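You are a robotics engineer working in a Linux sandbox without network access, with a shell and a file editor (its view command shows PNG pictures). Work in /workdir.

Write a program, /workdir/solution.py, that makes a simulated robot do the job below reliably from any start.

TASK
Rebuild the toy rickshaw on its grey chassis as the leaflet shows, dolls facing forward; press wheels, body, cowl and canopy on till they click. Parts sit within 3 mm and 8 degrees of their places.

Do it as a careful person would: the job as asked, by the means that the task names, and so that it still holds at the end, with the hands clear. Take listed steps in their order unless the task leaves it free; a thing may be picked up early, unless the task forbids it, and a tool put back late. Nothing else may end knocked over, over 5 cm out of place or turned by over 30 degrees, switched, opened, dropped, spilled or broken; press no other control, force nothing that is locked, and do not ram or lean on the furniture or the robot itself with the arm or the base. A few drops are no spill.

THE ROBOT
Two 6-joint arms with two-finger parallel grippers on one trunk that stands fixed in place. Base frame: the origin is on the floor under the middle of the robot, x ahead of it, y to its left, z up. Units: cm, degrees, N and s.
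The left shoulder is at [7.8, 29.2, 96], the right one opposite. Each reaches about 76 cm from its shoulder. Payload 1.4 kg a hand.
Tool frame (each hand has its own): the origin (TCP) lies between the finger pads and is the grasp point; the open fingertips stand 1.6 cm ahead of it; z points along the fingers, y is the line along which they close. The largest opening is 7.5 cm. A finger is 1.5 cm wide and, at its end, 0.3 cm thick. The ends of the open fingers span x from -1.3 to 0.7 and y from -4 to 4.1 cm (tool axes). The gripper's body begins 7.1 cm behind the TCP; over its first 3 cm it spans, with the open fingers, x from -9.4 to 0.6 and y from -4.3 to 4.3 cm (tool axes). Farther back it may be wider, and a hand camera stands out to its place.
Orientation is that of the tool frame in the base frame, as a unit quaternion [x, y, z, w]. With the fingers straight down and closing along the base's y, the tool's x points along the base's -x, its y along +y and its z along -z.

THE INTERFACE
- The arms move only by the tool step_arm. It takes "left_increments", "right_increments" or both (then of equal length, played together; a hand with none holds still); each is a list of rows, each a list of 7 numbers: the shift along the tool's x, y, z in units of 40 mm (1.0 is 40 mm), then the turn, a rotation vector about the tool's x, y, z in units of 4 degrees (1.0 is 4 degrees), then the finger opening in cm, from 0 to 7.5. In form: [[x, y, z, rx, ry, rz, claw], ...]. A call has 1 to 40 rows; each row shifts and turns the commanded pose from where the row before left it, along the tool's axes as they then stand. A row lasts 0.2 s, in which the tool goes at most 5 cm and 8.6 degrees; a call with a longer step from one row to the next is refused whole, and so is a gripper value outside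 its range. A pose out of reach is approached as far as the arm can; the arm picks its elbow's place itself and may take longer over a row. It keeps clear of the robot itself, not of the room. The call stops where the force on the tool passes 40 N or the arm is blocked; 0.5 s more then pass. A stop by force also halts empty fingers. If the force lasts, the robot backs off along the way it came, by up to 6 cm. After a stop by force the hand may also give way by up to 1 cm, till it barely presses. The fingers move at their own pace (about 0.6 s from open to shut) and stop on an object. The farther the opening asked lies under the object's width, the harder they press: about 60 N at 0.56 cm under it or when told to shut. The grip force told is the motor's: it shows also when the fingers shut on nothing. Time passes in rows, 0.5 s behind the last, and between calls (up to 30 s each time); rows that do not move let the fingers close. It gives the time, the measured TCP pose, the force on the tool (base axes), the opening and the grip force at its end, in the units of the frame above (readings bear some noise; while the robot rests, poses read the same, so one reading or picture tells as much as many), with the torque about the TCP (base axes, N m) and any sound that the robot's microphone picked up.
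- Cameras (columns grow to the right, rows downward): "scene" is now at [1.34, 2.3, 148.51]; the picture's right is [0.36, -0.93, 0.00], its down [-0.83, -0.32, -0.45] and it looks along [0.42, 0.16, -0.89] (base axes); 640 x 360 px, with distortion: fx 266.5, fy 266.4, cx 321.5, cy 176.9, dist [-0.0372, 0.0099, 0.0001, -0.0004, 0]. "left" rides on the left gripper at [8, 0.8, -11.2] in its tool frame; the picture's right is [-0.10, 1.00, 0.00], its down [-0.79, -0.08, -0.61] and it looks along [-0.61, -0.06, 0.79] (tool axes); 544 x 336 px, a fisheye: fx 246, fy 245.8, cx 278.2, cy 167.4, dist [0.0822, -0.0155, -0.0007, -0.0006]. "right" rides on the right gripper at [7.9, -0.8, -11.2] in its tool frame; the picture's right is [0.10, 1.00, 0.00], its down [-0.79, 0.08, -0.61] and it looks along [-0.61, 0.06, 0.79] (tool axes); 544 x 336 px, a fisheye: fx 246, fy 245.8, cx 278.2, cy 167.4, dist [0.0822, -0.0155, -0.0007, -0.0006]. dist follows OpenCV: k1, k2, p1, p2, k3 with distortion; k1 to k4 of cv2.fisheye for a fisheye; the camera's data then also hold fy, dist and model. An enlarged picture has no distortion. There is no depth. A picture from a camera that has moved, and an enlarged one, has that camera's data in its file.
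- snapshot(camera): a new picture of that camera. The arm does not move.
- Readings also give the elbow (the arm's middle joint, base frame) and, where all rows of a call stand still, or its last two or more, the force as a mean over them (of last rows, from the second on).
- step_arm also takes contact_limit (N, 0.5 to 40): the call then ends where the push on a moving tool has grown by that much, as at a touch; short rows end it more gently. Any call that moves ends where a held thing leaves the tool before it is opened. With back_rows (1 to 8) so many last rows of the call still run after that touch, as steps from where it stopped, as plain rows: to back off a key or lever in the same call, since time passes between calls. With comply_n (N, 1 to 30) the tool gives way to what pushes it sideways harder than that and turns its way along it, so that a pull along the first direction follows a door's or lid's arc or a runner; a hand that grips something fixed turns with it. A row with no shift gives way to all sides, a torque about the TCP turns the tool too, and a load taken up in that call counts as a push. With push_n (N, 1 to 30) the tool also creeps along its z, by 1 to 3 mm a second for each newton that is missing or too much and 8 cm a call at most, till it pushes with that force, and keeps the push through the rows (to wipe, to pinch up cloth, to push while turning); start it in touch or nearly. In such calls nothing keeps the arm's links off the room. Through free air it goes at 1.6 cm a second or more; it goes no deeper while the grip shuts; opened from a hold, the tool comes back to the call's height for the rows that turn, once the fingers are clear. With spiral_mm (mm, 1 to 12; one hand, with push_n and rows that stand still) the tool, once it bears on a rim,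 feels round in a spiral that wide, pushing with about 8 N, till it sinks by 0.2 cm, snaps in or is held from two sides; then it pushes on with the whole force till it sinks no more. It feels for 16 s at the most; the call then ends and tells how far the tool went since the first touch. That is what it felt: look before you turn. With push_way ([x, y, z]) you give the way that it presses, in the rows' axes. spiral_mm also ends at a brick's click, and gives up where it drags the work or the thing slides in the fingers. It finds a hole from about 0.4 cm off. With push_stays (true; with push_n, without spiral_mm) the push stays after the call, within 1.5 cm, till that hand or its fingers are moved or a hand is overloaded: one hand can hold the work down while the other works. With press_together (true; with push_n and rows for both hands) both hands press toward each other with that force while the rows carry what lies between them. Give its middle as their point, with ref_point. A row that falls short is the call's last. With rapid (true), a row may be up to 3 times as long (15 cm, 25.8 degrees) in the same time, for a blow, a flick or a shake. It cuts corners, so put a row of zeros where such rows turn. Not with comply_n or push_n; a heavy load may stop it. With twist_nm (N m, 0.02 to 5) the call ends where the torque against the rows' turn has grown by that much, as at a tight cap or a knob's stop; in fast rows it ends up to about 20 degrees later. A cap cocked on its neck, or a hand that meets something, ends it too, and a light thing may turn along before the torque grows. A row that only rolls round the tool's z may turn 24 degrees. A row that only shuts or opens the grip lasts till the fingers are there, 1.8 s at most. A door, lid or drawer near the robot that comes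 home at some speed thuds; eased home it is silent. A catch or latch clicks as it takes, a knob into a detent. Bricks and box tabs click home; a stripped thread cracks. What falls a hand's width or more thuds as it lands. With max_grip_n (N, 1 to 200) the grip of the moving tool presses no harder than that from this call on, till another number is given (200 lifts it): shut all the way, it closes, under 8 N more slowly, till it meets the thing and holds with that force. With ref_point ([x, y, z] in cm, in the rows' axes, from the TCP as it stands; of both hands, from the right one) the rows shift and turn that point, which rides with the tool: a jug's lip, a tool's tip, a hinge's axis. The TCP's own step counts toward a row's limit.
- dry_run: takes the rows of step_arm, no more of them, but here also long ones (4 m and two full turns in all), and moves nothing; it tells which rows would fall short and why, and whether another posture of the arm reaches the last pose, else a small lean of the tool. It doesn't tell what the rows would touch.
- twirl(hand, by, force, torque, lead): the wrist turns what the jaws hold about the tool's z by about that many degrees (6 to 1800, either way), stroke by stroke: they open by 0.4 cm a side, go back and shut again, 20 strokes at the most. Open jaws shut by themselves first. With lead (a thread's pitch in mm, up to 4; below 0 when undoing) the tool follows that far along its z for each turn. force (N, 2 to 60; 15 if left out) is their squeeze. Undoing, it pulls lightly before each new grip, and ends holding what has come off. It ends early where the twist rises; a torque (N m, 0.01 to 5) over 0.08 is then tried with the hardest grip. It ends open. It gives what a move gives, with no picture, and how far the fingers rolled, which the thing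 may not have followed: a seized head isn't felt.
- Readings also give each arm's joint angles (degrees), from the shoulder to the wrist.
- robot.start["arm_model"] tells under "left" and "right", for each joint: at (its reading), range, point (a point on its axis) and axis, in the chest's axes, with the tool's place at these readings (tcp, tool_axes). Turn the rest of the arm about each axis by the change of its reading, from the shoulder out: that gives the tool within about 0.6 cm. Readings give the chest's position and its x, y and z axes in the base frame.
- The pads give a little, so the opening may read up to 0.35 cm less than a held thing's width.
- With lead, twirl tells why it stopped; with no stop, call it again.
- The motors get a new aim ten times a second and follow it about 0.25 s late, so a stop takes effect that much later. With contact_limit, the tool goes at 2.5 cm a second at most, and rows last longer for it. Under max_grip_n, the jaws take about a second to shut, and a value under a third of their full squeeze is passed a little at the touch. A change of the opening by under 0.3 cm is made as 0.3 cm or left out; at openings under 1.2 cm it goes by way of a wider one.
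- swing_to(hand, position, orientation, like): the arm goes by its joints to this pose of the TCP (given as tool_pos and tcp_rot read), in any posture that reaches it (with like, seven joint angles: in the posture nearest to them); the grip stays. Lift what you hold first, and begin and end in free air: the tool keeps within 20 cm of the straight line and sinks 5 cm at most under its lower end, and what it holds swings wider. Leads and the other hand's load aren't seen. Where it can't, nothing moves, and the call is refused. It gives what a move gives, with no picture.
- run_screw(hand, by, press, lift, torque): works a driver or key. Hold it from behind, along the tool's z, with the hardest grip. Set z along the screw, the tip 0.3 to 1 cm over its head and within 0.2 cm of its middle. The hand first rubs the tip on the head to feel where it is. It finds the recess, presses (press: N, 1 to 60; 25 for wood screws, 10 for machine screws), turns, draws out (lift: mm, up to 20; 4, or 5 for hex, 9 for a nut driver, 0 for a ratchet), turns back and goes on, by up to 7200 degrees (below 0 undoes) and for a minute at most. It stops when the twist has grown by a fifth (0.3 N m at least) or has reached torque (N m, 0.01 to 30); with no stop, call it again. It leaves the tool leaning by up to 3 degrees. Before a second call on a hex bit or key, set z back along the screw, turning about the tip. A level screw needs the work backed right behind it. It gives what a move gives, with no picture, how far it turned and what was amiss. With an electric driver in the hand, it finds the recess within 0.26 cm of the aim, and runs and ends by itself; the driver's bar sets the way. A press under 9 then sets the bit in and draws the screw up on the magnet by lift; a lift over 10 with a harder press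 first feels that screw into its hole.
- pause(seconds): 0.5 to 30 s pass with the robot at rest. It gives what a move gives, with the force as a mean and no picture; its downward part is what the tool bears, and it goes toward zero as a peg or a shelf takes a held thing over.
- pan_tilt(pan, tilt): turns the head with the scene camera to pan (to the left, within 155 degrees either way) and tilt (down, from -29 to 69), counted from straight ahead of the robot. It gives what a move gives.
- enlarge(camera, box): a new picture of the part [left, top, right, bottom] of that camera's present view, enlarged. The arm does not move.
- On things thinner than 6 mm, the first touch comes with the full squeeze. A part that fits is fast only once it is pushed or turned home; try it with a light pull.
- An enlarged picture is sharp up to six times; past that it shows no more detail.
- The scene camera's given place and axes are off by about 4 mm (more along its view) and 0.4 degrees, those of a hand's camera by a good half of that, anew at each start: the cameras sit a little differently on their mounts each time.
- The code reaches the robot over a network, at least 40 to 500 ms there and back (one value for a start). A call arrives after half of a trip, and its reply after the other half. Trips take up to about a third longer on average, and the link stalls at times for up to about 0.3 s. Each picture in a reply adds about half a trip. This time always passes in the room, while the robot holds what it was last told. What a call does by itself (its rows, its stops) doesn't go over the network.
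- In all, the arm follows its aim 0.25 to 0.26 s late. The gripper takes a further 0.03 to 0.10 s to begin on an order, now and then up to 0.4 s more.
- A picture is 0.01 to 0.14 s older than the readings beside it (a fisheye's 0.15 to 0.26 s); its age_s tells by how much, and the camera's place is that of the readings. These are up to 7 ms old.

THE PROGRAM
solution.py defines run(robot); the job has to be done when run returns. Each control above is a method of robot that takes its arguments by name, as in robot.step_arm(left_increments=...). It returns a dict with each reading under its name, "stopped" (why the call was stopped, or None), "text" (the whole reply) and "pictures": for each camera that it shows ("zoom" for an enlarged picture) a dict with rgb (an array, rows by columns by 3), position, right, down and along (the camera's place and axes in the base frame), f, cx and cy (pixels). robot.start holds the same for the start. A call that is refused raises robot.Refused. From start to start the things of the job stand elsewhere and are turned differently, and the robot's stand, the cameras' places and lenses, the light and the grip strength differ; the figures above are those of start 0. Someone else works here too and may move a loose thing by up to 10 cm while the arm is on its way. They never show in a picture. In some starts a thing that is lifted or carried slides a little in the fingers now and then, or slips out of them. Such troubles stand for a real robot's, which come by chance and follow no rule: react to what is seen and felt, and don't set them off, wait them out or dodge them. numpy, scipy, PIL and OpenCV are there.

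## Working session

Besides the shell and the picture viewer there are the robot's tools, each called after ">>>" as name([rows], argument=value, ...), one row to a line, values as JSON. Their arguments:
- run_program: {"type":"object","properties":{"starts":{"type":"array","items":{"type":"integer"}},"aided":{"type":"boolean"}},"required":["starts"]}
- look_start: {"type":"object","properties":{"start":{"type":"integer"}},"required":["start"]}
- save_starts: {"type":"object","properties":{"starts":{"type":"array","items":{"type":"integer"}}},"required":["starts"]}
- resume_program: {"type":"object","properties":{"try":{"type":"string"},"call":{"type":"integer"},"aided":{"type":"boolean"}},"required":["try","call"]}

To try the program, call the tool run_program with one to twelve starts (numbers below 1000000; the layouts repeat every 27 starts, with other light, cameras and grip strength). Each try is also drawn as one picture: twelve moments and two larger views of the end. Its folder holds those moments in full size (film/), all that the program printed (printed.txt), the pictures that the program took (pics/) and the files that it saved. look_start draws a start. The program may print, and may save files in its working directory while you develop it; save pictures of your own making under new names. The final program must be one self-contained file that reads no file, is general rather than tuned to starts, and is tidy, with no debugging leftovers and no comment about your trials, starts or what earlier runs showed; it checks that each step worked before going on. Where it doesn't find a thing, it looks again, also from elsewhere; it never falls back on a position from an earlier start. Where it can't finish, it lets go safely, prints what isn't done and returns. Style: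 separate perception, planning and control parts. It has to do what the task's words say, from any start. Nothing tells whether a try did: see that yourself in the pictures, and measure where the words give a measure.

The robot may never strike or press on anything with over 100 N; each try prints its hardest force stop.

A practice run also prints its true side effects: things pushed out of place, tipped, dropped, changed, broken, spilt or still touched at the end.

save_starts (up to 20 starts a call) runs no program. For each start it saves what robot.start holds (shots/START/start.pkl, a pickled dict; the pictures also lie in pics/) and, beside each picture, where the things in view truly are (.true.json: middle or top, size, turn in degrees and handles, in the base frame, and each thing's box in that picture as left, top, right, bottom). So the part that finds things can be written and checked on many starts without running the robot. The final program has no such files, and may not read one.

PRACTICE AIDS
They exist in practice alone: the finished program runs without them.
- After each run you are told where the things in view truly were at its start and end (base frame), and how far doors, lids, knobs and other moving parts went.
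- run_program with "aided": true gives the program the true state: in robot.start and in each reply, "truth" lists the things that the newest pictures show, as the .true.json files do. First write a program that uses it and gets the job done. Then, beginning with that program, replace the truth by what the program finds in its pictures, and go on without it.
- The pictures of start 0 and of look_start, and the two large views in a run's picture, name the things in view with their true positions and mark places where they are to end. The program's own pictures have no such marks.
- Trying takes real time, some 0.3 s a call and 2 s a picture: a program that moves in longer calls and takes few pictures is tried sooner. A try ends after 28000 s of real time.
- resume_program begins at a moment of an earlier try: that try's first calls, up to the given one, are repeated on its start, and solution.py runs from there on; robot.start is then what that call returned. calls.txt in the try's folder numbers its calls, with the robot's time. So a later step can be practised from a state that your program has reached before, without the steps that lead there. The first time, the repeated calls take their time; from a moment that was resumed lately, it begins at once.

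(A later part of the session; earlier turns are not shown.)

View /tmp/a.png

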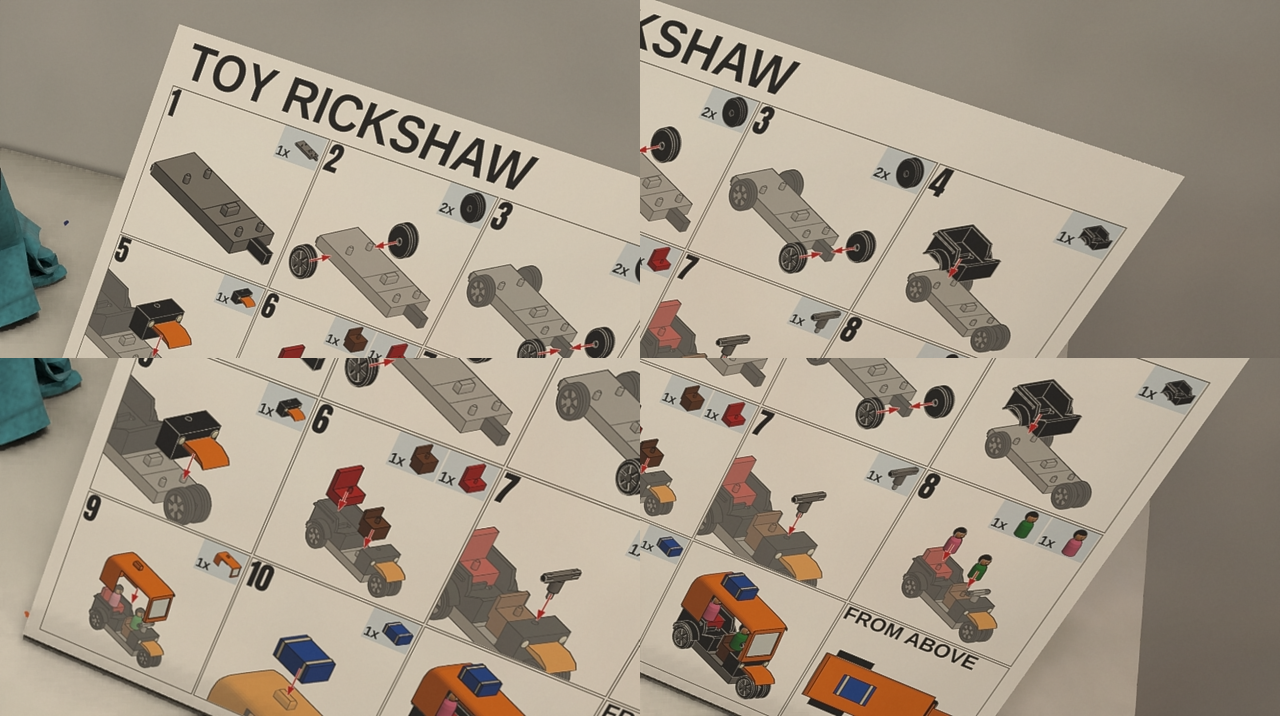

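View /tmp/b.png

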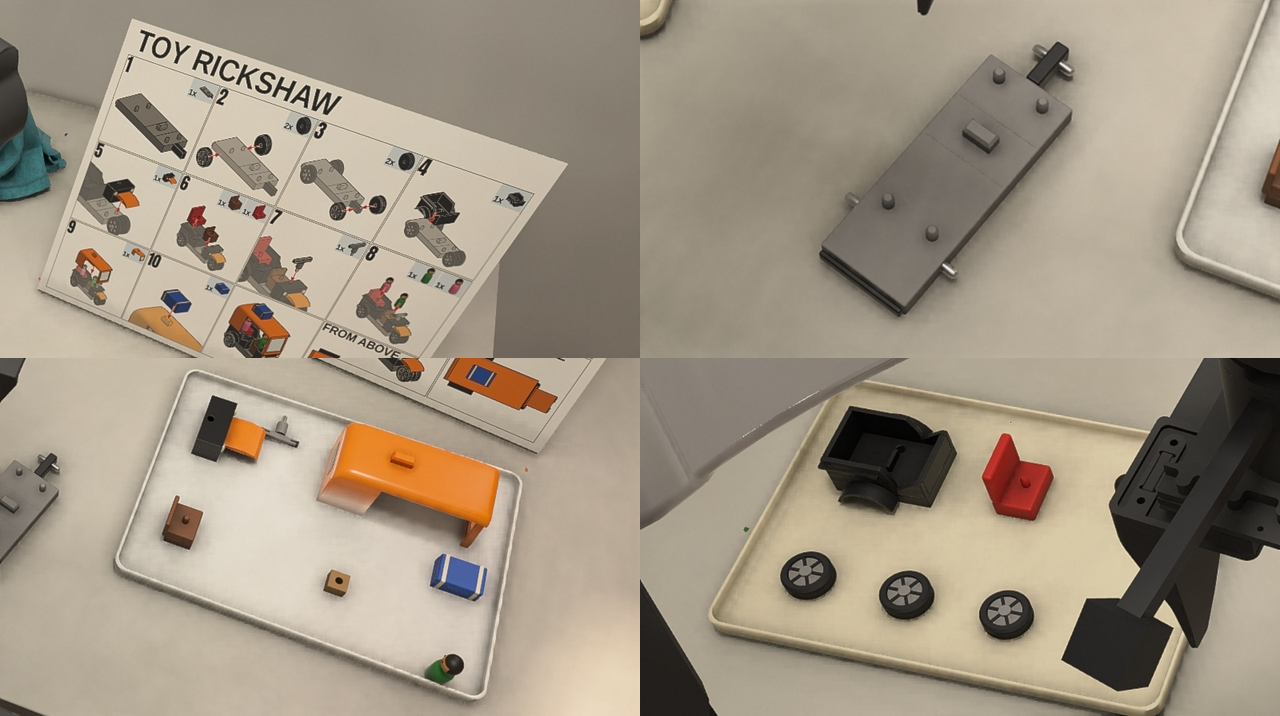

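View /workdir/runs/004_start0/film.png

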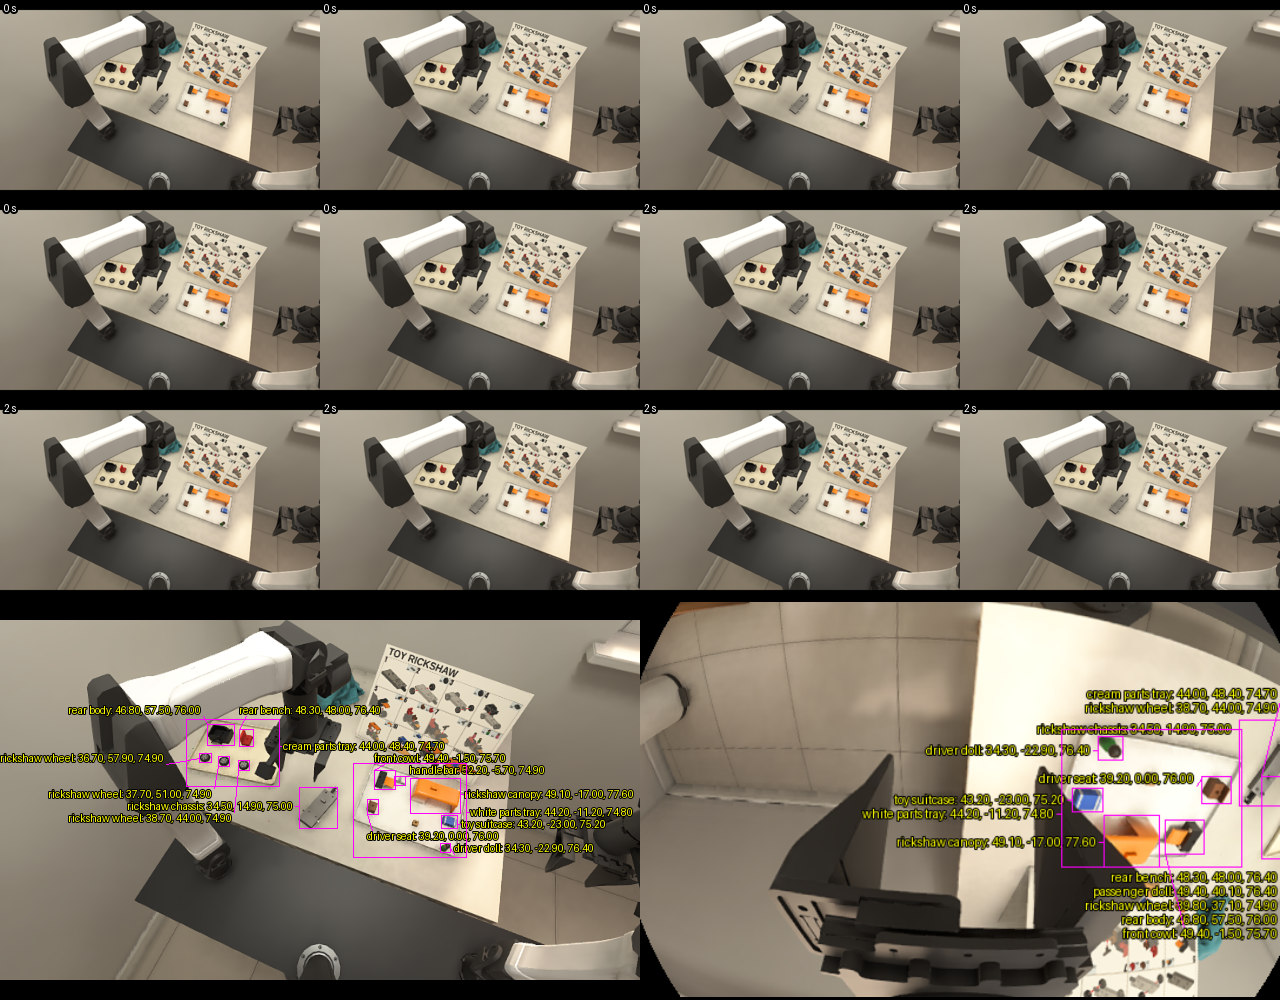

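```bash
cd /workdir; python3 - <<'EOF'
import json,glob,pickle,numpy as np,cv2
short={'rickshaw chassis':'CH','cream parts tray':'CT','white parts tray':'WT','driver doll':'DD','handlebar':'HB','toy suitcase':'SC','rickshaw canopy':'CA','passenger doll':'PD','rear body':'BO','front cowl':'CO'}
for s in range(17):
    T={}
    for c in ['scene','left','right']:
        for t in json.load(open(f'/workdir/shots/{s}/pics/000_{c}.true.json'))['things']:
            T[t['name']]=t
    print(s,' '.join(f"{v}({T[k]['centre'][0]:.0f},{T[k]['centre'][1]:.0f},{T[k]['foot_top_z'][0]:.1f}|{T[k]['yaw']:.0f},t{T[k]['tilt']})" for k,v in short.items() if k in T), set(T)-set(short)-{'rear bench','driver seat','rickshaw wheel'})
ims=[cv2.resize(cv2.imread(f'shots/{s}/pics/000_scene.png'),(480,270)) for s in range(1,17)]
cv2.imwrite('/tmp/a.png',np.vstack([np.hstack(ims[i*4:i*4+4]) for i in range(4)]))
EOF
```

```text
0 CH(34,15,74.0|-17,t0) CT(44,48,74.0|-82,t0) WT(44,-11,74.0|-91,t0) DD(34,-23,74.4|77,t0) HB(52,-6,74.2|-90,t90) SC(43,-23,74.4|90,t0) CA(49,-17,74.4|-91,t0) PD(49,40,74.4|-82,t0) BO(47,58,74.4|-82,t0) CO(49,-2,74.4|-91,t0) set()
1 CH(43,1,74.0|-69,t0) CT(56,30,74.0|-72,t0) WT(52,-26,74.0|-93,t0) DD(52,-26,74.4|43,t0) HB(66,-20,73.8|-92,t90) SC(44,-32,74.4|169,t0) CA(57,-32,74.4|-93,t0) PD(62,23,74.4|-72,t0) BO(57,39,74.4|-72,t0) CO(58,-17,74.4|-93,t0) set()
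2 CH(54,17,74.0|-177,t0) CT(51,49,74.0|-93,t0) WT(47,-8,74.0|-91,t0) DD(55,-4,74.4|-3,t0) HB(61,-10,74.0|164,t0) SC(41,-18,74.4|-91,t0) CA(49,-13,74.4|102,t0) PD(55,40,74.4|-93,t0) BO(56,58,74.4|-93,t0) CO(52,1,74.4|-91,t0) set()
3 CH(49,15,74.0|33,t0) WT(57,-19,74.0|-93,t0) DD(72,-21,74.0|-57,t0) HB(66,-26,74.4|50,t0) SC(49,-17,74.4|-18,t0) CA(48,-31,74.0|-106,t3) PD(63,31,74.4|-92,t0) BO(64,49,74.4|-92,t0) CO(62,-10,74.4|-93,t0) set()
4 CH(50,14,74.0|122,t0) CT(46,47,74.0|-80,t0) WT(43,-12,74.0|-90,t0) DD(58,-13,74.0|25,t0) HB(40,-23,74.4|132,t0) SC(36,-9,74.4|-23,t0) CA(48,-15,74.4|81,t0) PD(52,38,74.4|-80,t0) BO(49,56,74.4|-80,t0) CO(48,-2,74.4|-90,t0) set()
5 CH(50,12,74.0|16,t0) CT(56,44,74.0|-71,t0) DD(46,-20,74.4|-172,t0) HB(51,-24,74.2|-2,t90) SC(46,-15,74.4|147,t0) CA(56,-13,74.4|-81,t0) PD(62,37,74.4|-71,t0) BO(57,54,74.4|-71,t0) CO(59,-1,74.4|-84,t0) set()
6 CH(34,15,74.0|35,t0) WT(43,-18,74.0|-89,t0) DD(41,-18,74.4|-134,t0) HB(56,-26,73.8|-90,t90) SC(34,-30,74.4|-92,t0) CA(47,-19,74.4|90,t0) PD(50,32,74.4|-90,t0) BO(50,50,74.4|-90,t0) CO(48,-9,74.4|-89,t0) {'rickshaw leaflet'}
7 CH(39,6,74.0|8,t0) CT(51,36,74.0|-94,t0) WT(49,-22,74.0|-93,t0) DD(39,-23,74.4|-106,t0) HB(44,-36,74.4|-55,t0) SC(42,-28,74.4|96,t0) CA(53,-24,74.4|58,t0) PD(55,26,74.4|-94,t0) BO(56,44,74.4|-94,t0) CO(54,-12,74.4|-93,t0) set()
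8 CH(51,20,74.0|38,t0) CT(50,44,74.0|-93,t0) WT(49,-13,74.0|-92,t0) DD(45,-18,74.4|96,t0) HB(41,-13,74.4|-177,t0) SC(41,-26,74.4|-28,t0) CA(54,-19,74.4|-92,t0) PD(53,35,74.4|-93,t0) BO(54,53,74.4|-93,t0) CO(55,-3,74.4|-92,t0) set()
9 CH(50,14,74.0|5,t0) CT(49,37,74.0|-102,t0) WT(48,-20,74.0|-91,t0) DD(42,-18,74.4|46,t0) HB(40,-33,74.4|109,t0) SC(44,-27,74.4|-46,t0) CA(54,-35,74.0|-107,t3) PD(52,27,74.4|-102,t0) BO(55,44,74.4|-102,t0) CO(53,-10,74.4|-91,t0) set()
10 CH(55,7,74.0|-76,t0) CT(49,34,74.0|-89,t0) WT(48,-23,74.0|-85,t0) DD(47,-20,74.4|-64,t0) HB(38,-25,74.4|-130,t0) SC(47,-26,74.4|-63,t0) CA(56,-38,74.0|-75,t3) PD(53,25,74.4|-89,t0) BO(53,43,74.4|-89,t0) CO(52,-12,74.4|-85,t0) set()
11 CH(49,6,74.0|-26,t0) CT(46,35,74.0|-81,t0) WT(42,-20,74.0|-93,t0) DD(34,-24,74.4|-76,t0) HB(57,-30,74.0|20,t0) SC(37,-32,74.4|-151,t0) CA(46,-26,74.4|-93,t0) PD(52,26,74.4|-81,t0) BO(49,44,74.4|-81,t0) CO(47,-10,74.4|-93,t0) set()
12 CH(53,9,74.0|92,t0) CT(51,40,74.0|-95,t0) WT(48,-16,74.0|-90,t0) DD(46,-15,74.4|38,t0) HB(57,-12,74.4|94,t0) SC(40,-30,74.4|-178,t0) CA(52,-32,74.0|-125,t3) PD(54,30,74.4|-95,t0) BO(56,48,74.4|-95,t0) CO(53,-7,74.4|-90,t0) set()
13 CH(42,6,74.0|-96,t0) CT(49,34,74.0|-87,t0) WT(47,-21,74.0|-89,t0) DD(60,-21,74.0|38,t0) HB(45,-16,74.4|158,t0) SC(42,-31,74.4|-89,t0) CA(53,-30,74.0|4,t3) PD(54,25,74.4|-87,t0) BO(53,42,74.4|-87,t0) CO(52,-11,74.4|-89,t0) set()
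14 CH(41,2,74.0|-96,t0) CT(51,32,74.0|-85,t0) WT(48,-28,74.0|-99,t0) DD(46,-32,74.4|-9,t0) HB(57,-29,74.2|101,t90) SC(44,-36,74.4|-156,t0) CA(52,-35,74.4|-99,t0) PD(56,23,74.4|-85,t0) BO(55,41,74.4|-85,t0) CO(54,-20,74.4|-99,t0) set()
15 CH(50,18,74.0|-14,t0) CT(56,45,74.0|-81,t0) WT(52,-14,74.0|-92,t0) DD(61,-10,74.4|57,t0) HB(45,-21,74.4|-61,t0) SC(50,-22,74.4|-119,t0) CA(57,-20,74.4|88,t0) PD(62,36,74.4|-81,t0) BO(59,54,74.4|-81,t0) CO(58,-5,74.4|-92,t0) set()
16 CH(48,7,74.0|69,t0) CT(44,34,74.0|-98,t0) WT(43,-19,74.0|-88,t0) DD(36,-19,74.4|73,t0) SC(42,-32,74.4|-161,t0) CA(48,-25,74.4|-88,t0) PD(47,25,74.4|-98,t0) BO(50,42,74.4|-98,t0) CO(48,-9,74.4|-88,t0) {'rickshaw leaflet'}
```

View /tmp/a.png

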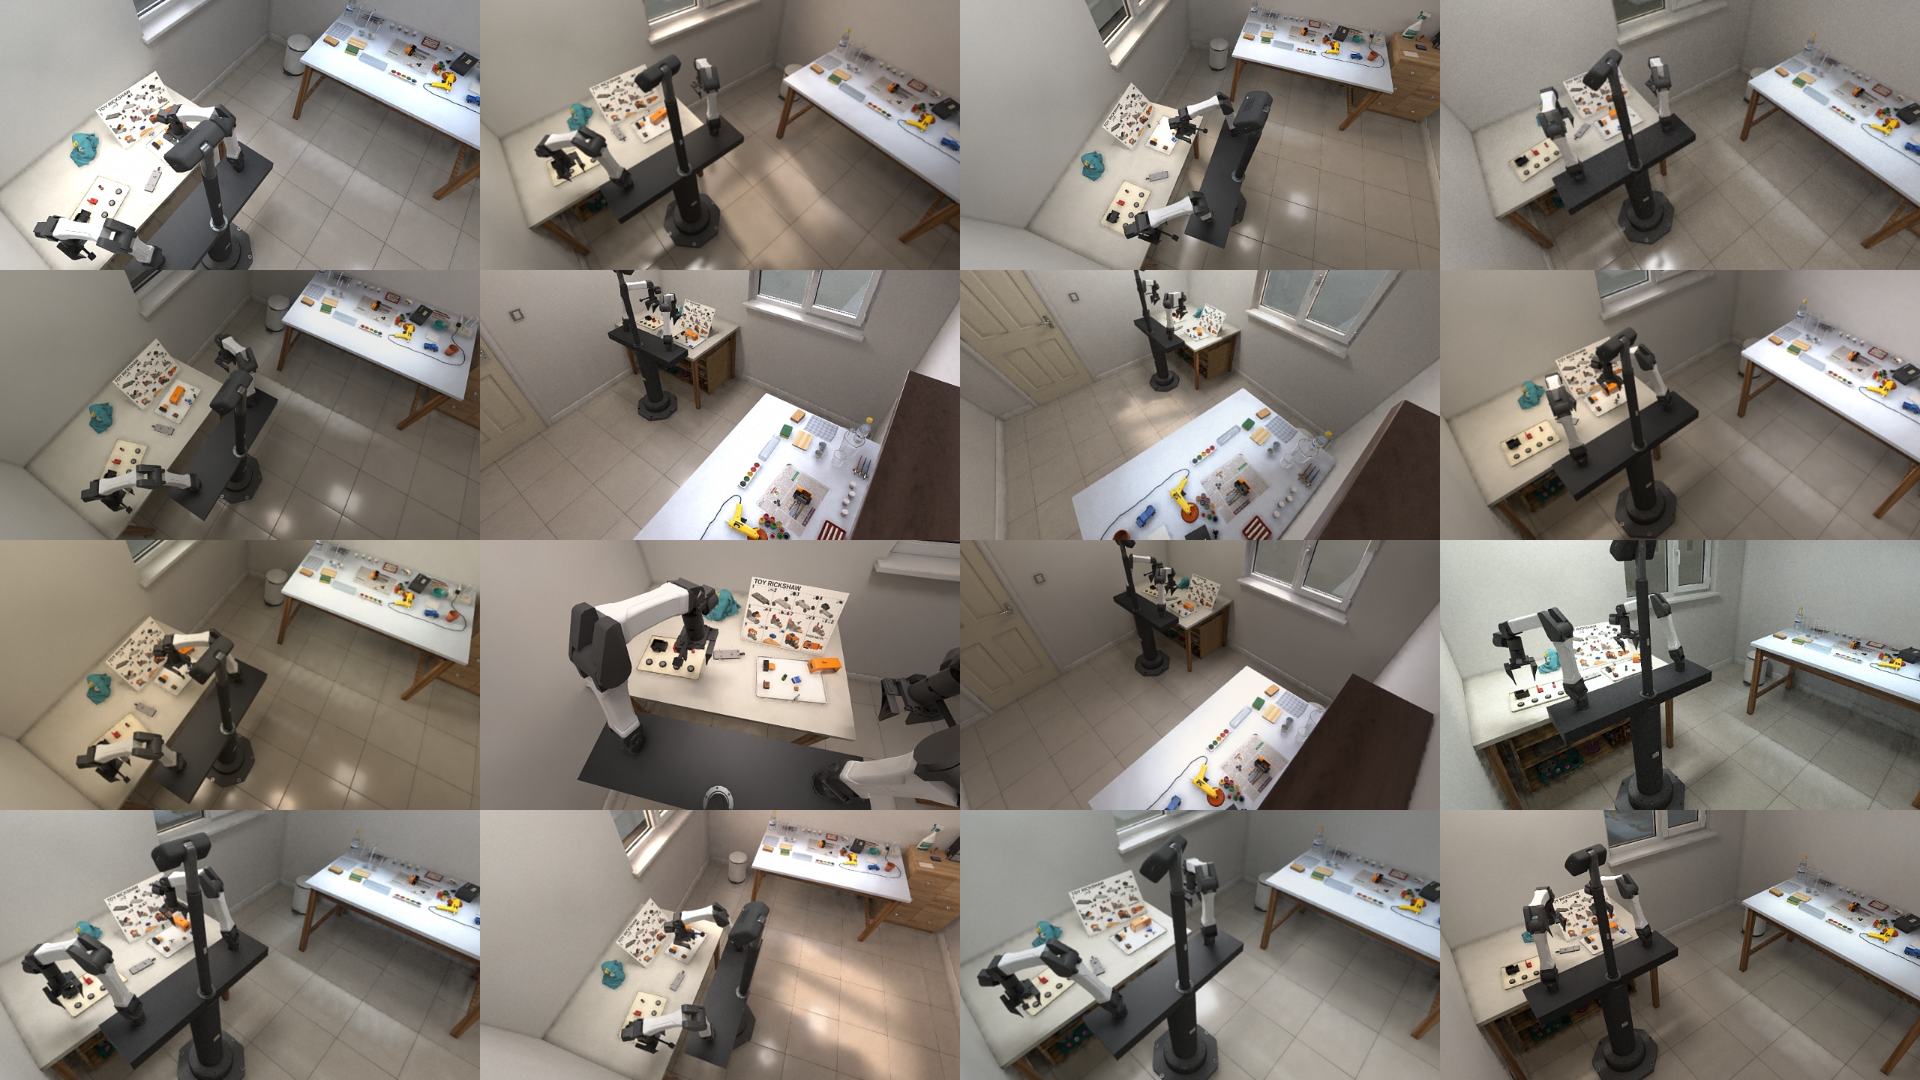

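```bash
cd /workdir; python3 - <<'EOF'
import json,glob,pickle,numpy as np,cv2
from scipy.spatial.transform import Rotation as R
np.set_printoptions(precision=2,suppress=True,linewidth=200)
for s in range(17):
    d=pickle.load(open(f'shots/{s}/start.pkl','rb'))
    p=d['pictures']['scene']
    out=f"{s} scene {p['position']} f{p['f']} {p['rgb'].shape[:2]} {d.get('head pan, tilt')} |"
    for h in ['left','right']:
        c=d['pictures'][h]
        Rt=R.from_quat(d[h+'_tcp_rot']).as_matrix()
        out+=f" {np.array(d[h+'_tool_pos'])} cam{Rt.T@(c['position']-np.array(d[h+'_tool_pos']))} f{c['f']} {c['rgb'].shape[:2]} {c['model']}"
    print(out)
for s in (6,16):
  for c in ['scene','left','right']:
    for t in json.load(open(f'/workdir/shots/{s}/pics/000_{c}.true.json'))['things']:
        if 'leaf' in t['name']: print(t)
ims=[cv2.imread(f'shots/{s}/pics/000_{h}.png') for s in range(1,7) for h in ('left','right')]
cv2.imwrite('/tmp/a.png',np.vstack([np.hstack(ims[i*3:i*3+3]) for i in range(4)]))
EOF
```

```text
0 scene [  1.34   2.3  148.51] f266.5 (360, 640) [21.2, 62.9] | [ 28.35  17.66 101.42] cam[  7.97   0.73 -11.13] f246.0 (336, 544) fisheye [ 28.94 -41.61  95.6 ] cam[  7.94  -0.68 -11.19] f246.0 (336, 544) fisheye
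1 scene [-37.87  27.94 227.05] f388.2 (360, 640) None | [ 27.81  43.58 100.07] cam[  8.03   0.75 -11.16] f246.0 (336, 544) fisheye [ 33.74 -20.39  95.91] cam[  7.87  -0.8  -11.2 ] f246.0 (336, 544) fisheye
2 scene [-79.65  33.55 216.27] f351.1 (360, 640) None | [22.07 50.55 95.71] cam[  7.94   0.74 -11.12] f246.0 (336, 544) fisheye [ 29.01 -41.21  95.64] cam[  7.92  -0.66 -11.19] f246.0 (336, 544) fisheye
3 scene [  1.41  53.86 221.15] f291.4 (360, 640) None | [ 24.38  48.25 102.5 ] cam[  7.88   0.76 -11.13] f246.0 (336, 544) fisheye [ 31.28 -11.91  95.83] cam[  8.02  -0.72 -11.21] f246.0 (336, 544) fisheye
4 scene [-89.44  28.51 215.63] f346.8 (360, 640) None | [ 32.1   22.96 100.8 ] cam[  7.92   0.75 -11.12] f246.0 (336, 544) fisheye [ 28.98 -41.4   95.7 ] cam[  8.    -0.68 -11.19] f246.0 (336, 544) fisheye
5 scene [-28.25  38.52 232.93] f333.9 (360, 640) None | [29.01 56.4  95.89] cam[  7.98   0.8  -11.16] f246.0 (336, 544) fisheye [ 28.43 -43.12  95.75] cam[  7.93  -0.8  -11.22] f246.0 (336, 544) fisheye
6 scene [-125.22 -187.11  214.19] f343.2 (360, 640) None | [ 29.47  15.64 102.43] cam[  7.98   0.8  -11.13] f246.0 (336, 544) fisheye [31.9  -9.76 95.86] cam[  7.89  -0.86 -11.22] f246.0 (336, 544) fisheye
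7 scene [ -79.07 -193.99  190.02] f228.0 (360, 640) None | [26.47 46.07 98.79] cam[  7.92   0.75 -11.15] f246.0 (336, 544) fisheye [ 29.6  -15.27  99.61] cam[  8.01  -0.78 -11.19] f246.0 (336, 544) fisheye
8 scene [-101.62   54.36  231.2 ] f428.0 (360, 640) None | [33.69 20.49 95.85] cam[  7.95   0.81 -11.11] f246.0 (336, 544) fisheye [32.02 -9.51 95.86] cam[  8.01  -0.87 -11.22] f246.0 (336, 544) fisheye
9 scene [-35.14  38.68 226.52] f340.0 (360, 640) None | [25.05 47.4  95.82] cam[  7.97   0.82 -11.13] f246.0 (336, 544) fisheye [ 31.07 -12.24 100.25] cam[  7.96  -0.87 -11.23] f246.0 (336, 544) fisheye
10 scene [  2.     1.38 148.87] f243.1 (360, 640) [11.8, 59.8] | [35.67 16.8  95.85] cam[  7.97   0.73 -11.15] f246.0 (336, 544) fisheye [ 26.04 -46.41  97.84] cam[  7.97  -0.66 -11.19] f246.0 (336, 544) fisheye
11 scene [-112.08 -199.49  219.27] f306.9 (360, 640) None | [30.36 14.07 98.32] cam[  7.95   0.74 -11.14] f246.0 (336, 544) fisheye [ 30.38 -13.89  95.86] cam[  7.91  -0.73 -11.19] f246.0 (336, 544) fisheye
12 scene [-98.65  59.25 154.92] f341.1 (360, 640) None | [25.48 47.16 98.1 ] cam[  7.97   0.7  -11.12] f246.0 (336, 544) fisheye [ 31.34 -11.5   95.86] cam[  7.9   -0.64 -11.2 ] f246.0 (336, 544) fisheye
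13 scene [-69.99  49.71 192.49] f376.0 (360, 640) None | [26.58 45.97 95.79] cam[  7.9    0.78 -11.12] f246.0 (336, 544) fisheye [ 34.94 -18.38  95.86] cam[  8.06  -0.73 -11.19] f246.0 (336, 544) fisheye
14 scene [ -7.12  50.79 216.81] f291.1 (360, 640) None | [28.07 43.19 95.65] cam[  7.87   0.73 -11.12] f246.0 (336, 544) fisheye [ 35.7  -17.01  95.87] cam[  8.02  -0.69 -11.21] f246.0 (336, 544) fisheye
15 scene [-68.23  55.37 197.51] f378.6 (360, 640) None | [28.77 56.51 95.9 ] cam[  7.92   0.74 -11.16] f246.0 (336, 544) fisheye [ 28.39 -42.74  95.72] cam[  7.95  -0.71 -11.22] f246.0 (336, 544) fisheye
16 scene [-126.95   49.52  207.22] f419.1 (360, 640) None | [ 30.54  13.67 102.03] cam[  7.98   0.79 -11.16] f246.0 (336, 544) fisheye [ 34.98 -18.25  95.86] cam[  7.85  -0.81 -11.18] f246.0 (336, 544) fisheye
{'name': 'rickshaw leaflet', 'centre': [67.0, -11.8, 87.3], 'size': [42.0, 19.3, 26.5], 'yaw': -91.0, 'tilt': 0, 'foot_top_z': [74.0, 100.5], 'box': [265, 39, 318, 91]}
{'name': 'rickshaw leaflet', 'centre': [67.0, -11.8, 87.3], 'size': [42.0, 19.3, 26.5], 'yaw': -91.0, 'tilt': 0, 'foot_top_z': [74.0, 100.5], 'box': [72, 192, 271, 347]}
{'name': 'rickshaw leaflet', 'centre': [67.0, -11.8, 87.3], 'size': [42.0, 19.3, 26.5], 'yaw': -91.0, 'tilt': 0, 'foot_top_z': [74.0, 100.5], 'box': [122, 195, 387, 359]}
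{'name': 'rickshaw leaflet', 'centre': [67.4, -16.4, 87.3], 'size': [42.0, 19.3, 26.5], 'yaw': -86.0, 'tilt': 0, 'foot_top_z': [74.0, 100.5], 'box': [150, 103, 237, 177]}
{'name': 'rickshaw leaflet', 'centre': [67.4, -16.4, 87.3], 'size': [42.0, 19.3, 26.5], 'yaw': -86.0, 'tilt': 0, 'foot_top_z': [74.0, 100.5], 'box': [64, 182, 260, 340]}
{'name': 'rickshaw leaflet', 'centre': [67.4, -16.4, 87.3], 'size': [42.0, 19.3, 26.5], 'yaw': -86.0, 'tilt': 0, 'foot_top_z': [74.0, 100.5], 'box': [136, 184, 411, 350]}
```

View /tmp/a.png

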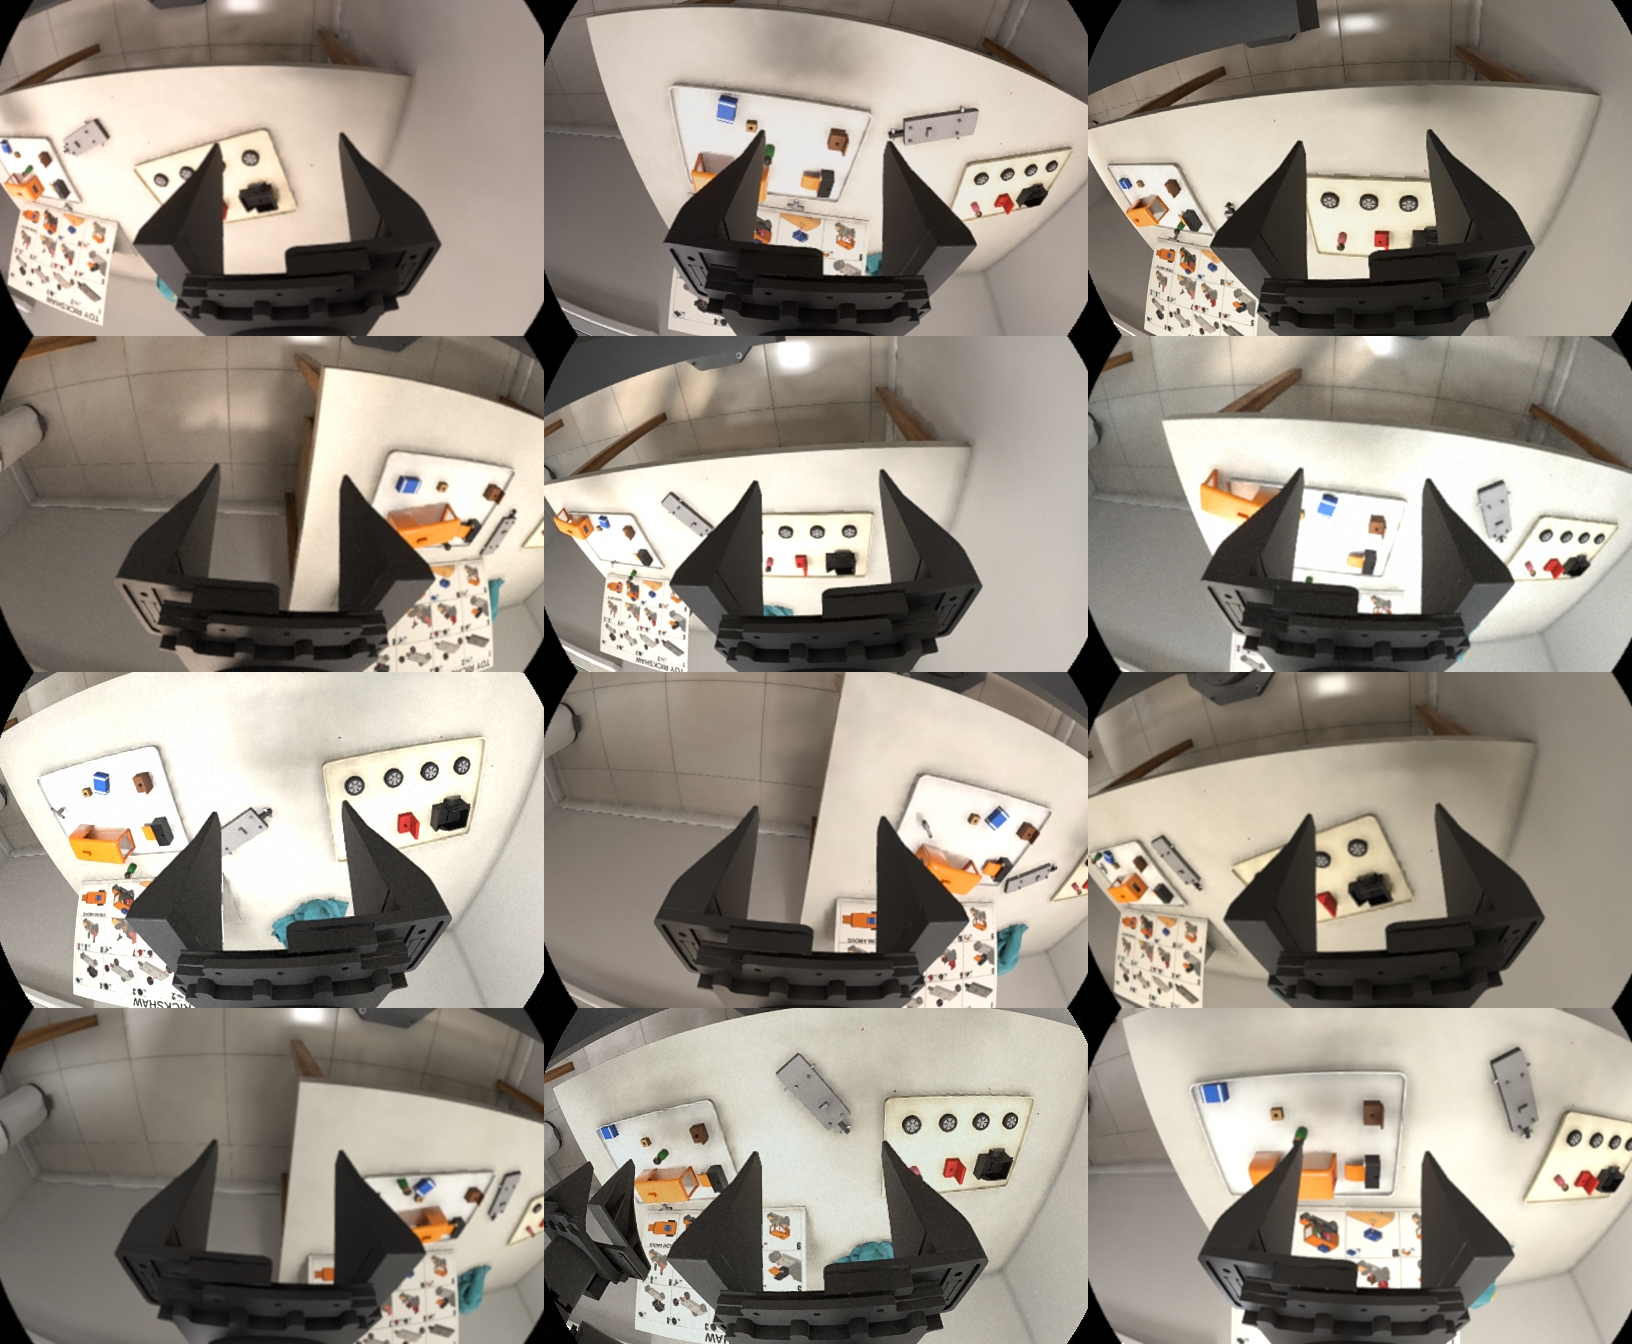

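```bash
mkdir -p /workdir/src /workdir/exp; cd /workdir; cat > solution.py <<'EOF'
import numpy as np, time, os, sys
from scipy.spatial.transform import Rotation as Rot
np.set_printoptions(precision=3,suppress=True,linewidth=200)
def run(robot):
    print(os.getcwd(), os.listdir('.'), os.path.exists('/workdir/src'), os.cpu_count(), [m for m in dir(robot) if not m.startswith('_')])
    def st(rows,tag,**k):
        t=time.time()
        r=robot.step_arm(left_increments=rows,**k)
        print(tag,r['clock'],r['left_tool_pos'],r['left_tcp_rot'],r['left_joint angles'],r['left_contact_force'],r['left_width'],list(r['pictures'].keys()) if 'pictures' in r else None,r['stopped'],round(time.time()-t,2))
        return r
    s=robot.start
    print(s['left_tool_pos'],s['left_tcp_rot'],s['left_joint angles'])
    r=st([[0,0,0,0,0,0,7.5]],'zero')
    print(r['text']); print(r.keys())
    r=st([[0,0,0,0,0,0,7.5]]*3,'zero')
    r=st([[-0.5,0,0,0,0,0,7.5]]*4,'x+8')
    r=st([[0,0,0,0,0,0,7.5]]*3,'zero')
    r=st([[0,0,0.5,0,0,0,7.5]]*4,'z-8')
    r=st([[0,0,0,0,0,0,7.5]]*3,'zero')
    for i in range(5): r=st([[0,0.025,0,0,0,0,7.5]],'y+1mm')
    for i in range(8): r=st([[0,-0.025,0,0,0,0,7.5]],'y-1mm')
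    for i in range(6): r=st([[0.025,0,0,0,0,0,7.5]],'x-1mm')
    for i in range(8): r=st([[0,0,-0.025,0,0,0,7.5]],'z+1mm')
    for i in range(6): r=st([[0,0,0,0.125,0,0,7.5]],'rx+.5')
    r=robot.pause(seconds=2); print(r['text'])
    r=robot.dry_run(left_increments=[[-20,0,0,0,0,0,7.5]]); print(r)
    r=robot.dry_run(left_increments=[[-1,0,0,0,0,0,7.5]]); print(r)
EOF
```

```text
(no output)
```

>>> run_program(starts=[0], aided=true)

```text
start 0: the program ran to its end; ended at 40 s after 42 calls; force stops 0; side effects: none; picture: runs/005_start0/film.png
truly, at the start (base frame, cm): rickshaw chassis middle [34.5, 14.9, 75.0], turned -17.0 degrees; rear bench middle [48.3, 48.0, 76.4], turned -82.0 degrees; passenger doll middle [49.4, 40.1, 76.4], turned -82.0 degrees; driver seat middle [39.2, 0.0, 76.0], turned -91.0 degrees; driver doll middle [34.3, -22.9, 76.4], turned 77.0 degrees; handlebar middle [52.2, -5.7, 74.9], turned -90.0 degrees; toy suitcase middle [43.2, -23.0, 75.2], turned 90.0 degrees; rickshaw wheel middle [36.7, 57.9, 74.9], turned -82.0 degrees; rickshaw wheel middle [37.7, 51.0, 74.9], turned -82.0 degrees; rickshaw wheel middle [38.7, 44.0, 74.9], turned -82.0 degrees; rickshaw wheel middle [39.8, 37.1, 74.9], turned -82.0 degrees; rear body middle [46.8, 57.5, 76.0], turned -82.0 degrees; front cowl middle [49.4, -1.5, 75.7], turned -91.0 degrees; rickshaw canopy middle [49.1, -17.0, 77.6], turned -91.0 degrees; white parts tray middle [44.2, -11.2, 74.8], turned -91.0 degrees; cream parts tray middle [44.0, 48.4, 74.7], turned -82.0 degrees
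truly, at the end (base frame, cm): rickshaw chassis middle [34.5, 14.9, 75.0], turned -17.0 degrees; rear bench middle [48.3, 48.0, 76.4], turned -82.0 degrees; passenger doll middle [49.4, 40.1, 76.4], turned -82.0 degrees; driver seat middle [39.2, 0.0, 76.0], turned -91.0 degrees; driver doll middle [34.3, -22.9, 76.4], turned 77.0 degrees; handlebar middle [52.2, -5.7, 74.9], turned -90.0 degrees; toy suitcase middle [43.2, -23.0, 75.2], turned 90.0 degrees; rickshaw wheel middle [36.7, 57.9, 74.9], turned -82.0 degrees; rickshaw wheel middle [37.7, 51.0, 74.9], turned -82.0 degrees; rickshaw wheel middle [38.7, 44.0, 74.9], turned -82.0 degrees; rickshaw wheel middle [39.8, 37.1, 74.9], turned -82.0 degrees; rear body middle [46.8, 57.5, 76.0], turned -82.0 degrees; front cowl middle [49.4, -1.5, 75.7], turned -91.0 degrees; rickshaw canopy middle [49.1, -17.0, 77.6], turned -91.0 degrees; white parts tray middle [44.2, -11.2, 74.8], turned -91.0 degrees; cream parts tray middle [44.0, 48.4, 74.7], turned -82.0 degrees
1.0, 22.0, 1.6], 'yaw': -91.0, 'tilt': 0, 'foot_top_z': [74.0, 75.6]}, {'name': 'cream parts tray', 'centre': [44.0, 48.4, 74.7], 'size': [31.0, 22.0, 1.4], 'yaw': -82.0, 'tilt': 0, 'foot_top_z': [74.0, 75.4]}], 'pictures': {}}
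{'stopped': None, 'text': 'every row is in reach', 'every row is in reach': '', 'truth': [{'name': 'rickshaw chassis', 'centre': [34.5, 14.9, 75.0], 'size': [15.7, 5.0, 2.0], 'yaw': -17.0, 'tilt': 0, 'foot_top_z': [74.0, 76.0]}, {'name': 'rear bench', 'centre': [48.3, 48.0, 76.4], 'size': [2.9, 4.1, 4.0], 'yaw': -82.0, 'tilt': 0, 'foot_top_z': [74.4, 78.4]}, {'name': 'passenger doll', 'centre': [49.4, 40.1, 76.4], 'size': [1.8, 1.8, 4.0], 'yaw': -82.0, 'tilt': 0, 'foot_top_z': [74.4, 78.4]}, {'name': 'driver seat', 'centre': [39.2, 0.0, 76.0], 'size': [2.7, 3.0, 3.2], 'yaw': -91.0, 'tilt': 0, 'foot_top_z': [74.4, 77.6]}, {'name': 'driver doll', 'centre': [34.3, -22.9, 76.4], 'size': [1.8, 1.8, 4.0], 'yaw': 77.0, 'tilt': 0, 'foot_top_z': [74.4, 78.4]}, {'name': 'handlebar', 'centre': [52.2, -5.7, 74.9], 'size': [1.0, 3.4, 2.7], 'yaw': -90.0, 'tilt': 90, 'foot_top_z': [74.2, 75.6]}, {'name': 'toy suitcase', 'centre': [43.2, -23.0, 75.2], 'size': [3.8, 2.6, 1.6], 'yaw': 90.0, 'tilt': 0, 'foot_top_z': [74.4, 76.0]}, {'name': 'rickshaw wheel', 'centre': [36.7, 57.9, 74.9], 'size': [3.4, 3.4, 1.1], 'yaw': -82.0, 'tilt': 0, 'foot_top_z': [74.4, 75.5]}, {'name': 'rickshaw wheel', 'centre': [37.7, 51.0, 74.9], 'size': [3.4, 3.4, 1.1], 'yaw': -82.0, 'tilt': 0, 'foot_top_z': [74.4, 75.5]}, {'name': 'rickshaw wheel', 'centre': [38.7, 44.0, 74.9], 'size': [3.4, 3.4, 1.1], 'yaw': -82.0, 'tilt': 0, 'foot_top_z': [74.4, 75.5]}, {'name': 'rickshaw wheel', 'centre': [39.8, 37.1, 74.9], 'size': [3.4, 3.4, 1.1], 'yaw': -82.0, 'tilt': 0, 'foot_top_z': [74.4, 75.5]}, {'name': 'rear body', 'centre': [46.8, 57.5, 76.0], 'size': [7.3, 7.4, 3.2], 'yaw': -82.0, 'tilt': 0, 'foot_top_z': [74.4, 77.6]}, {'name': 'front cowl', 'centre': [49.4, -1.5, 75.7], 'size': [5.3, 5.0, 2.7], 'yaw': -91.0, 'tilt':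 0, 'foot_top_z': [74.4, 77.1]}, {'name': 'rickshaw canopy', 'centre': [49.1, -17.0, 77.6], 'size': [13.2, 5.7, 6.4], 'yaw': -91.0, 'tilt': 0, 'foot_top_z': [74.4, 80.8]}, {'name': 'white parts tray', 'centre': [44.2, -11.2, 74.8], 'size': [31.0, 22.0, 1.6], 'yaw': -91.0, 'tilt': 0, 'foot_top_z': [74.0, 75.6]}, {'name': 'cream parts tray', 'centre': [44.0, 48.4, 74.7], 'size': [31.0, 22.0, 1.4], 'yaw': -82.0, 'tilt': 0, 'foot_top_z': [74.0, 75.4]}], 'pictures': {}}
```

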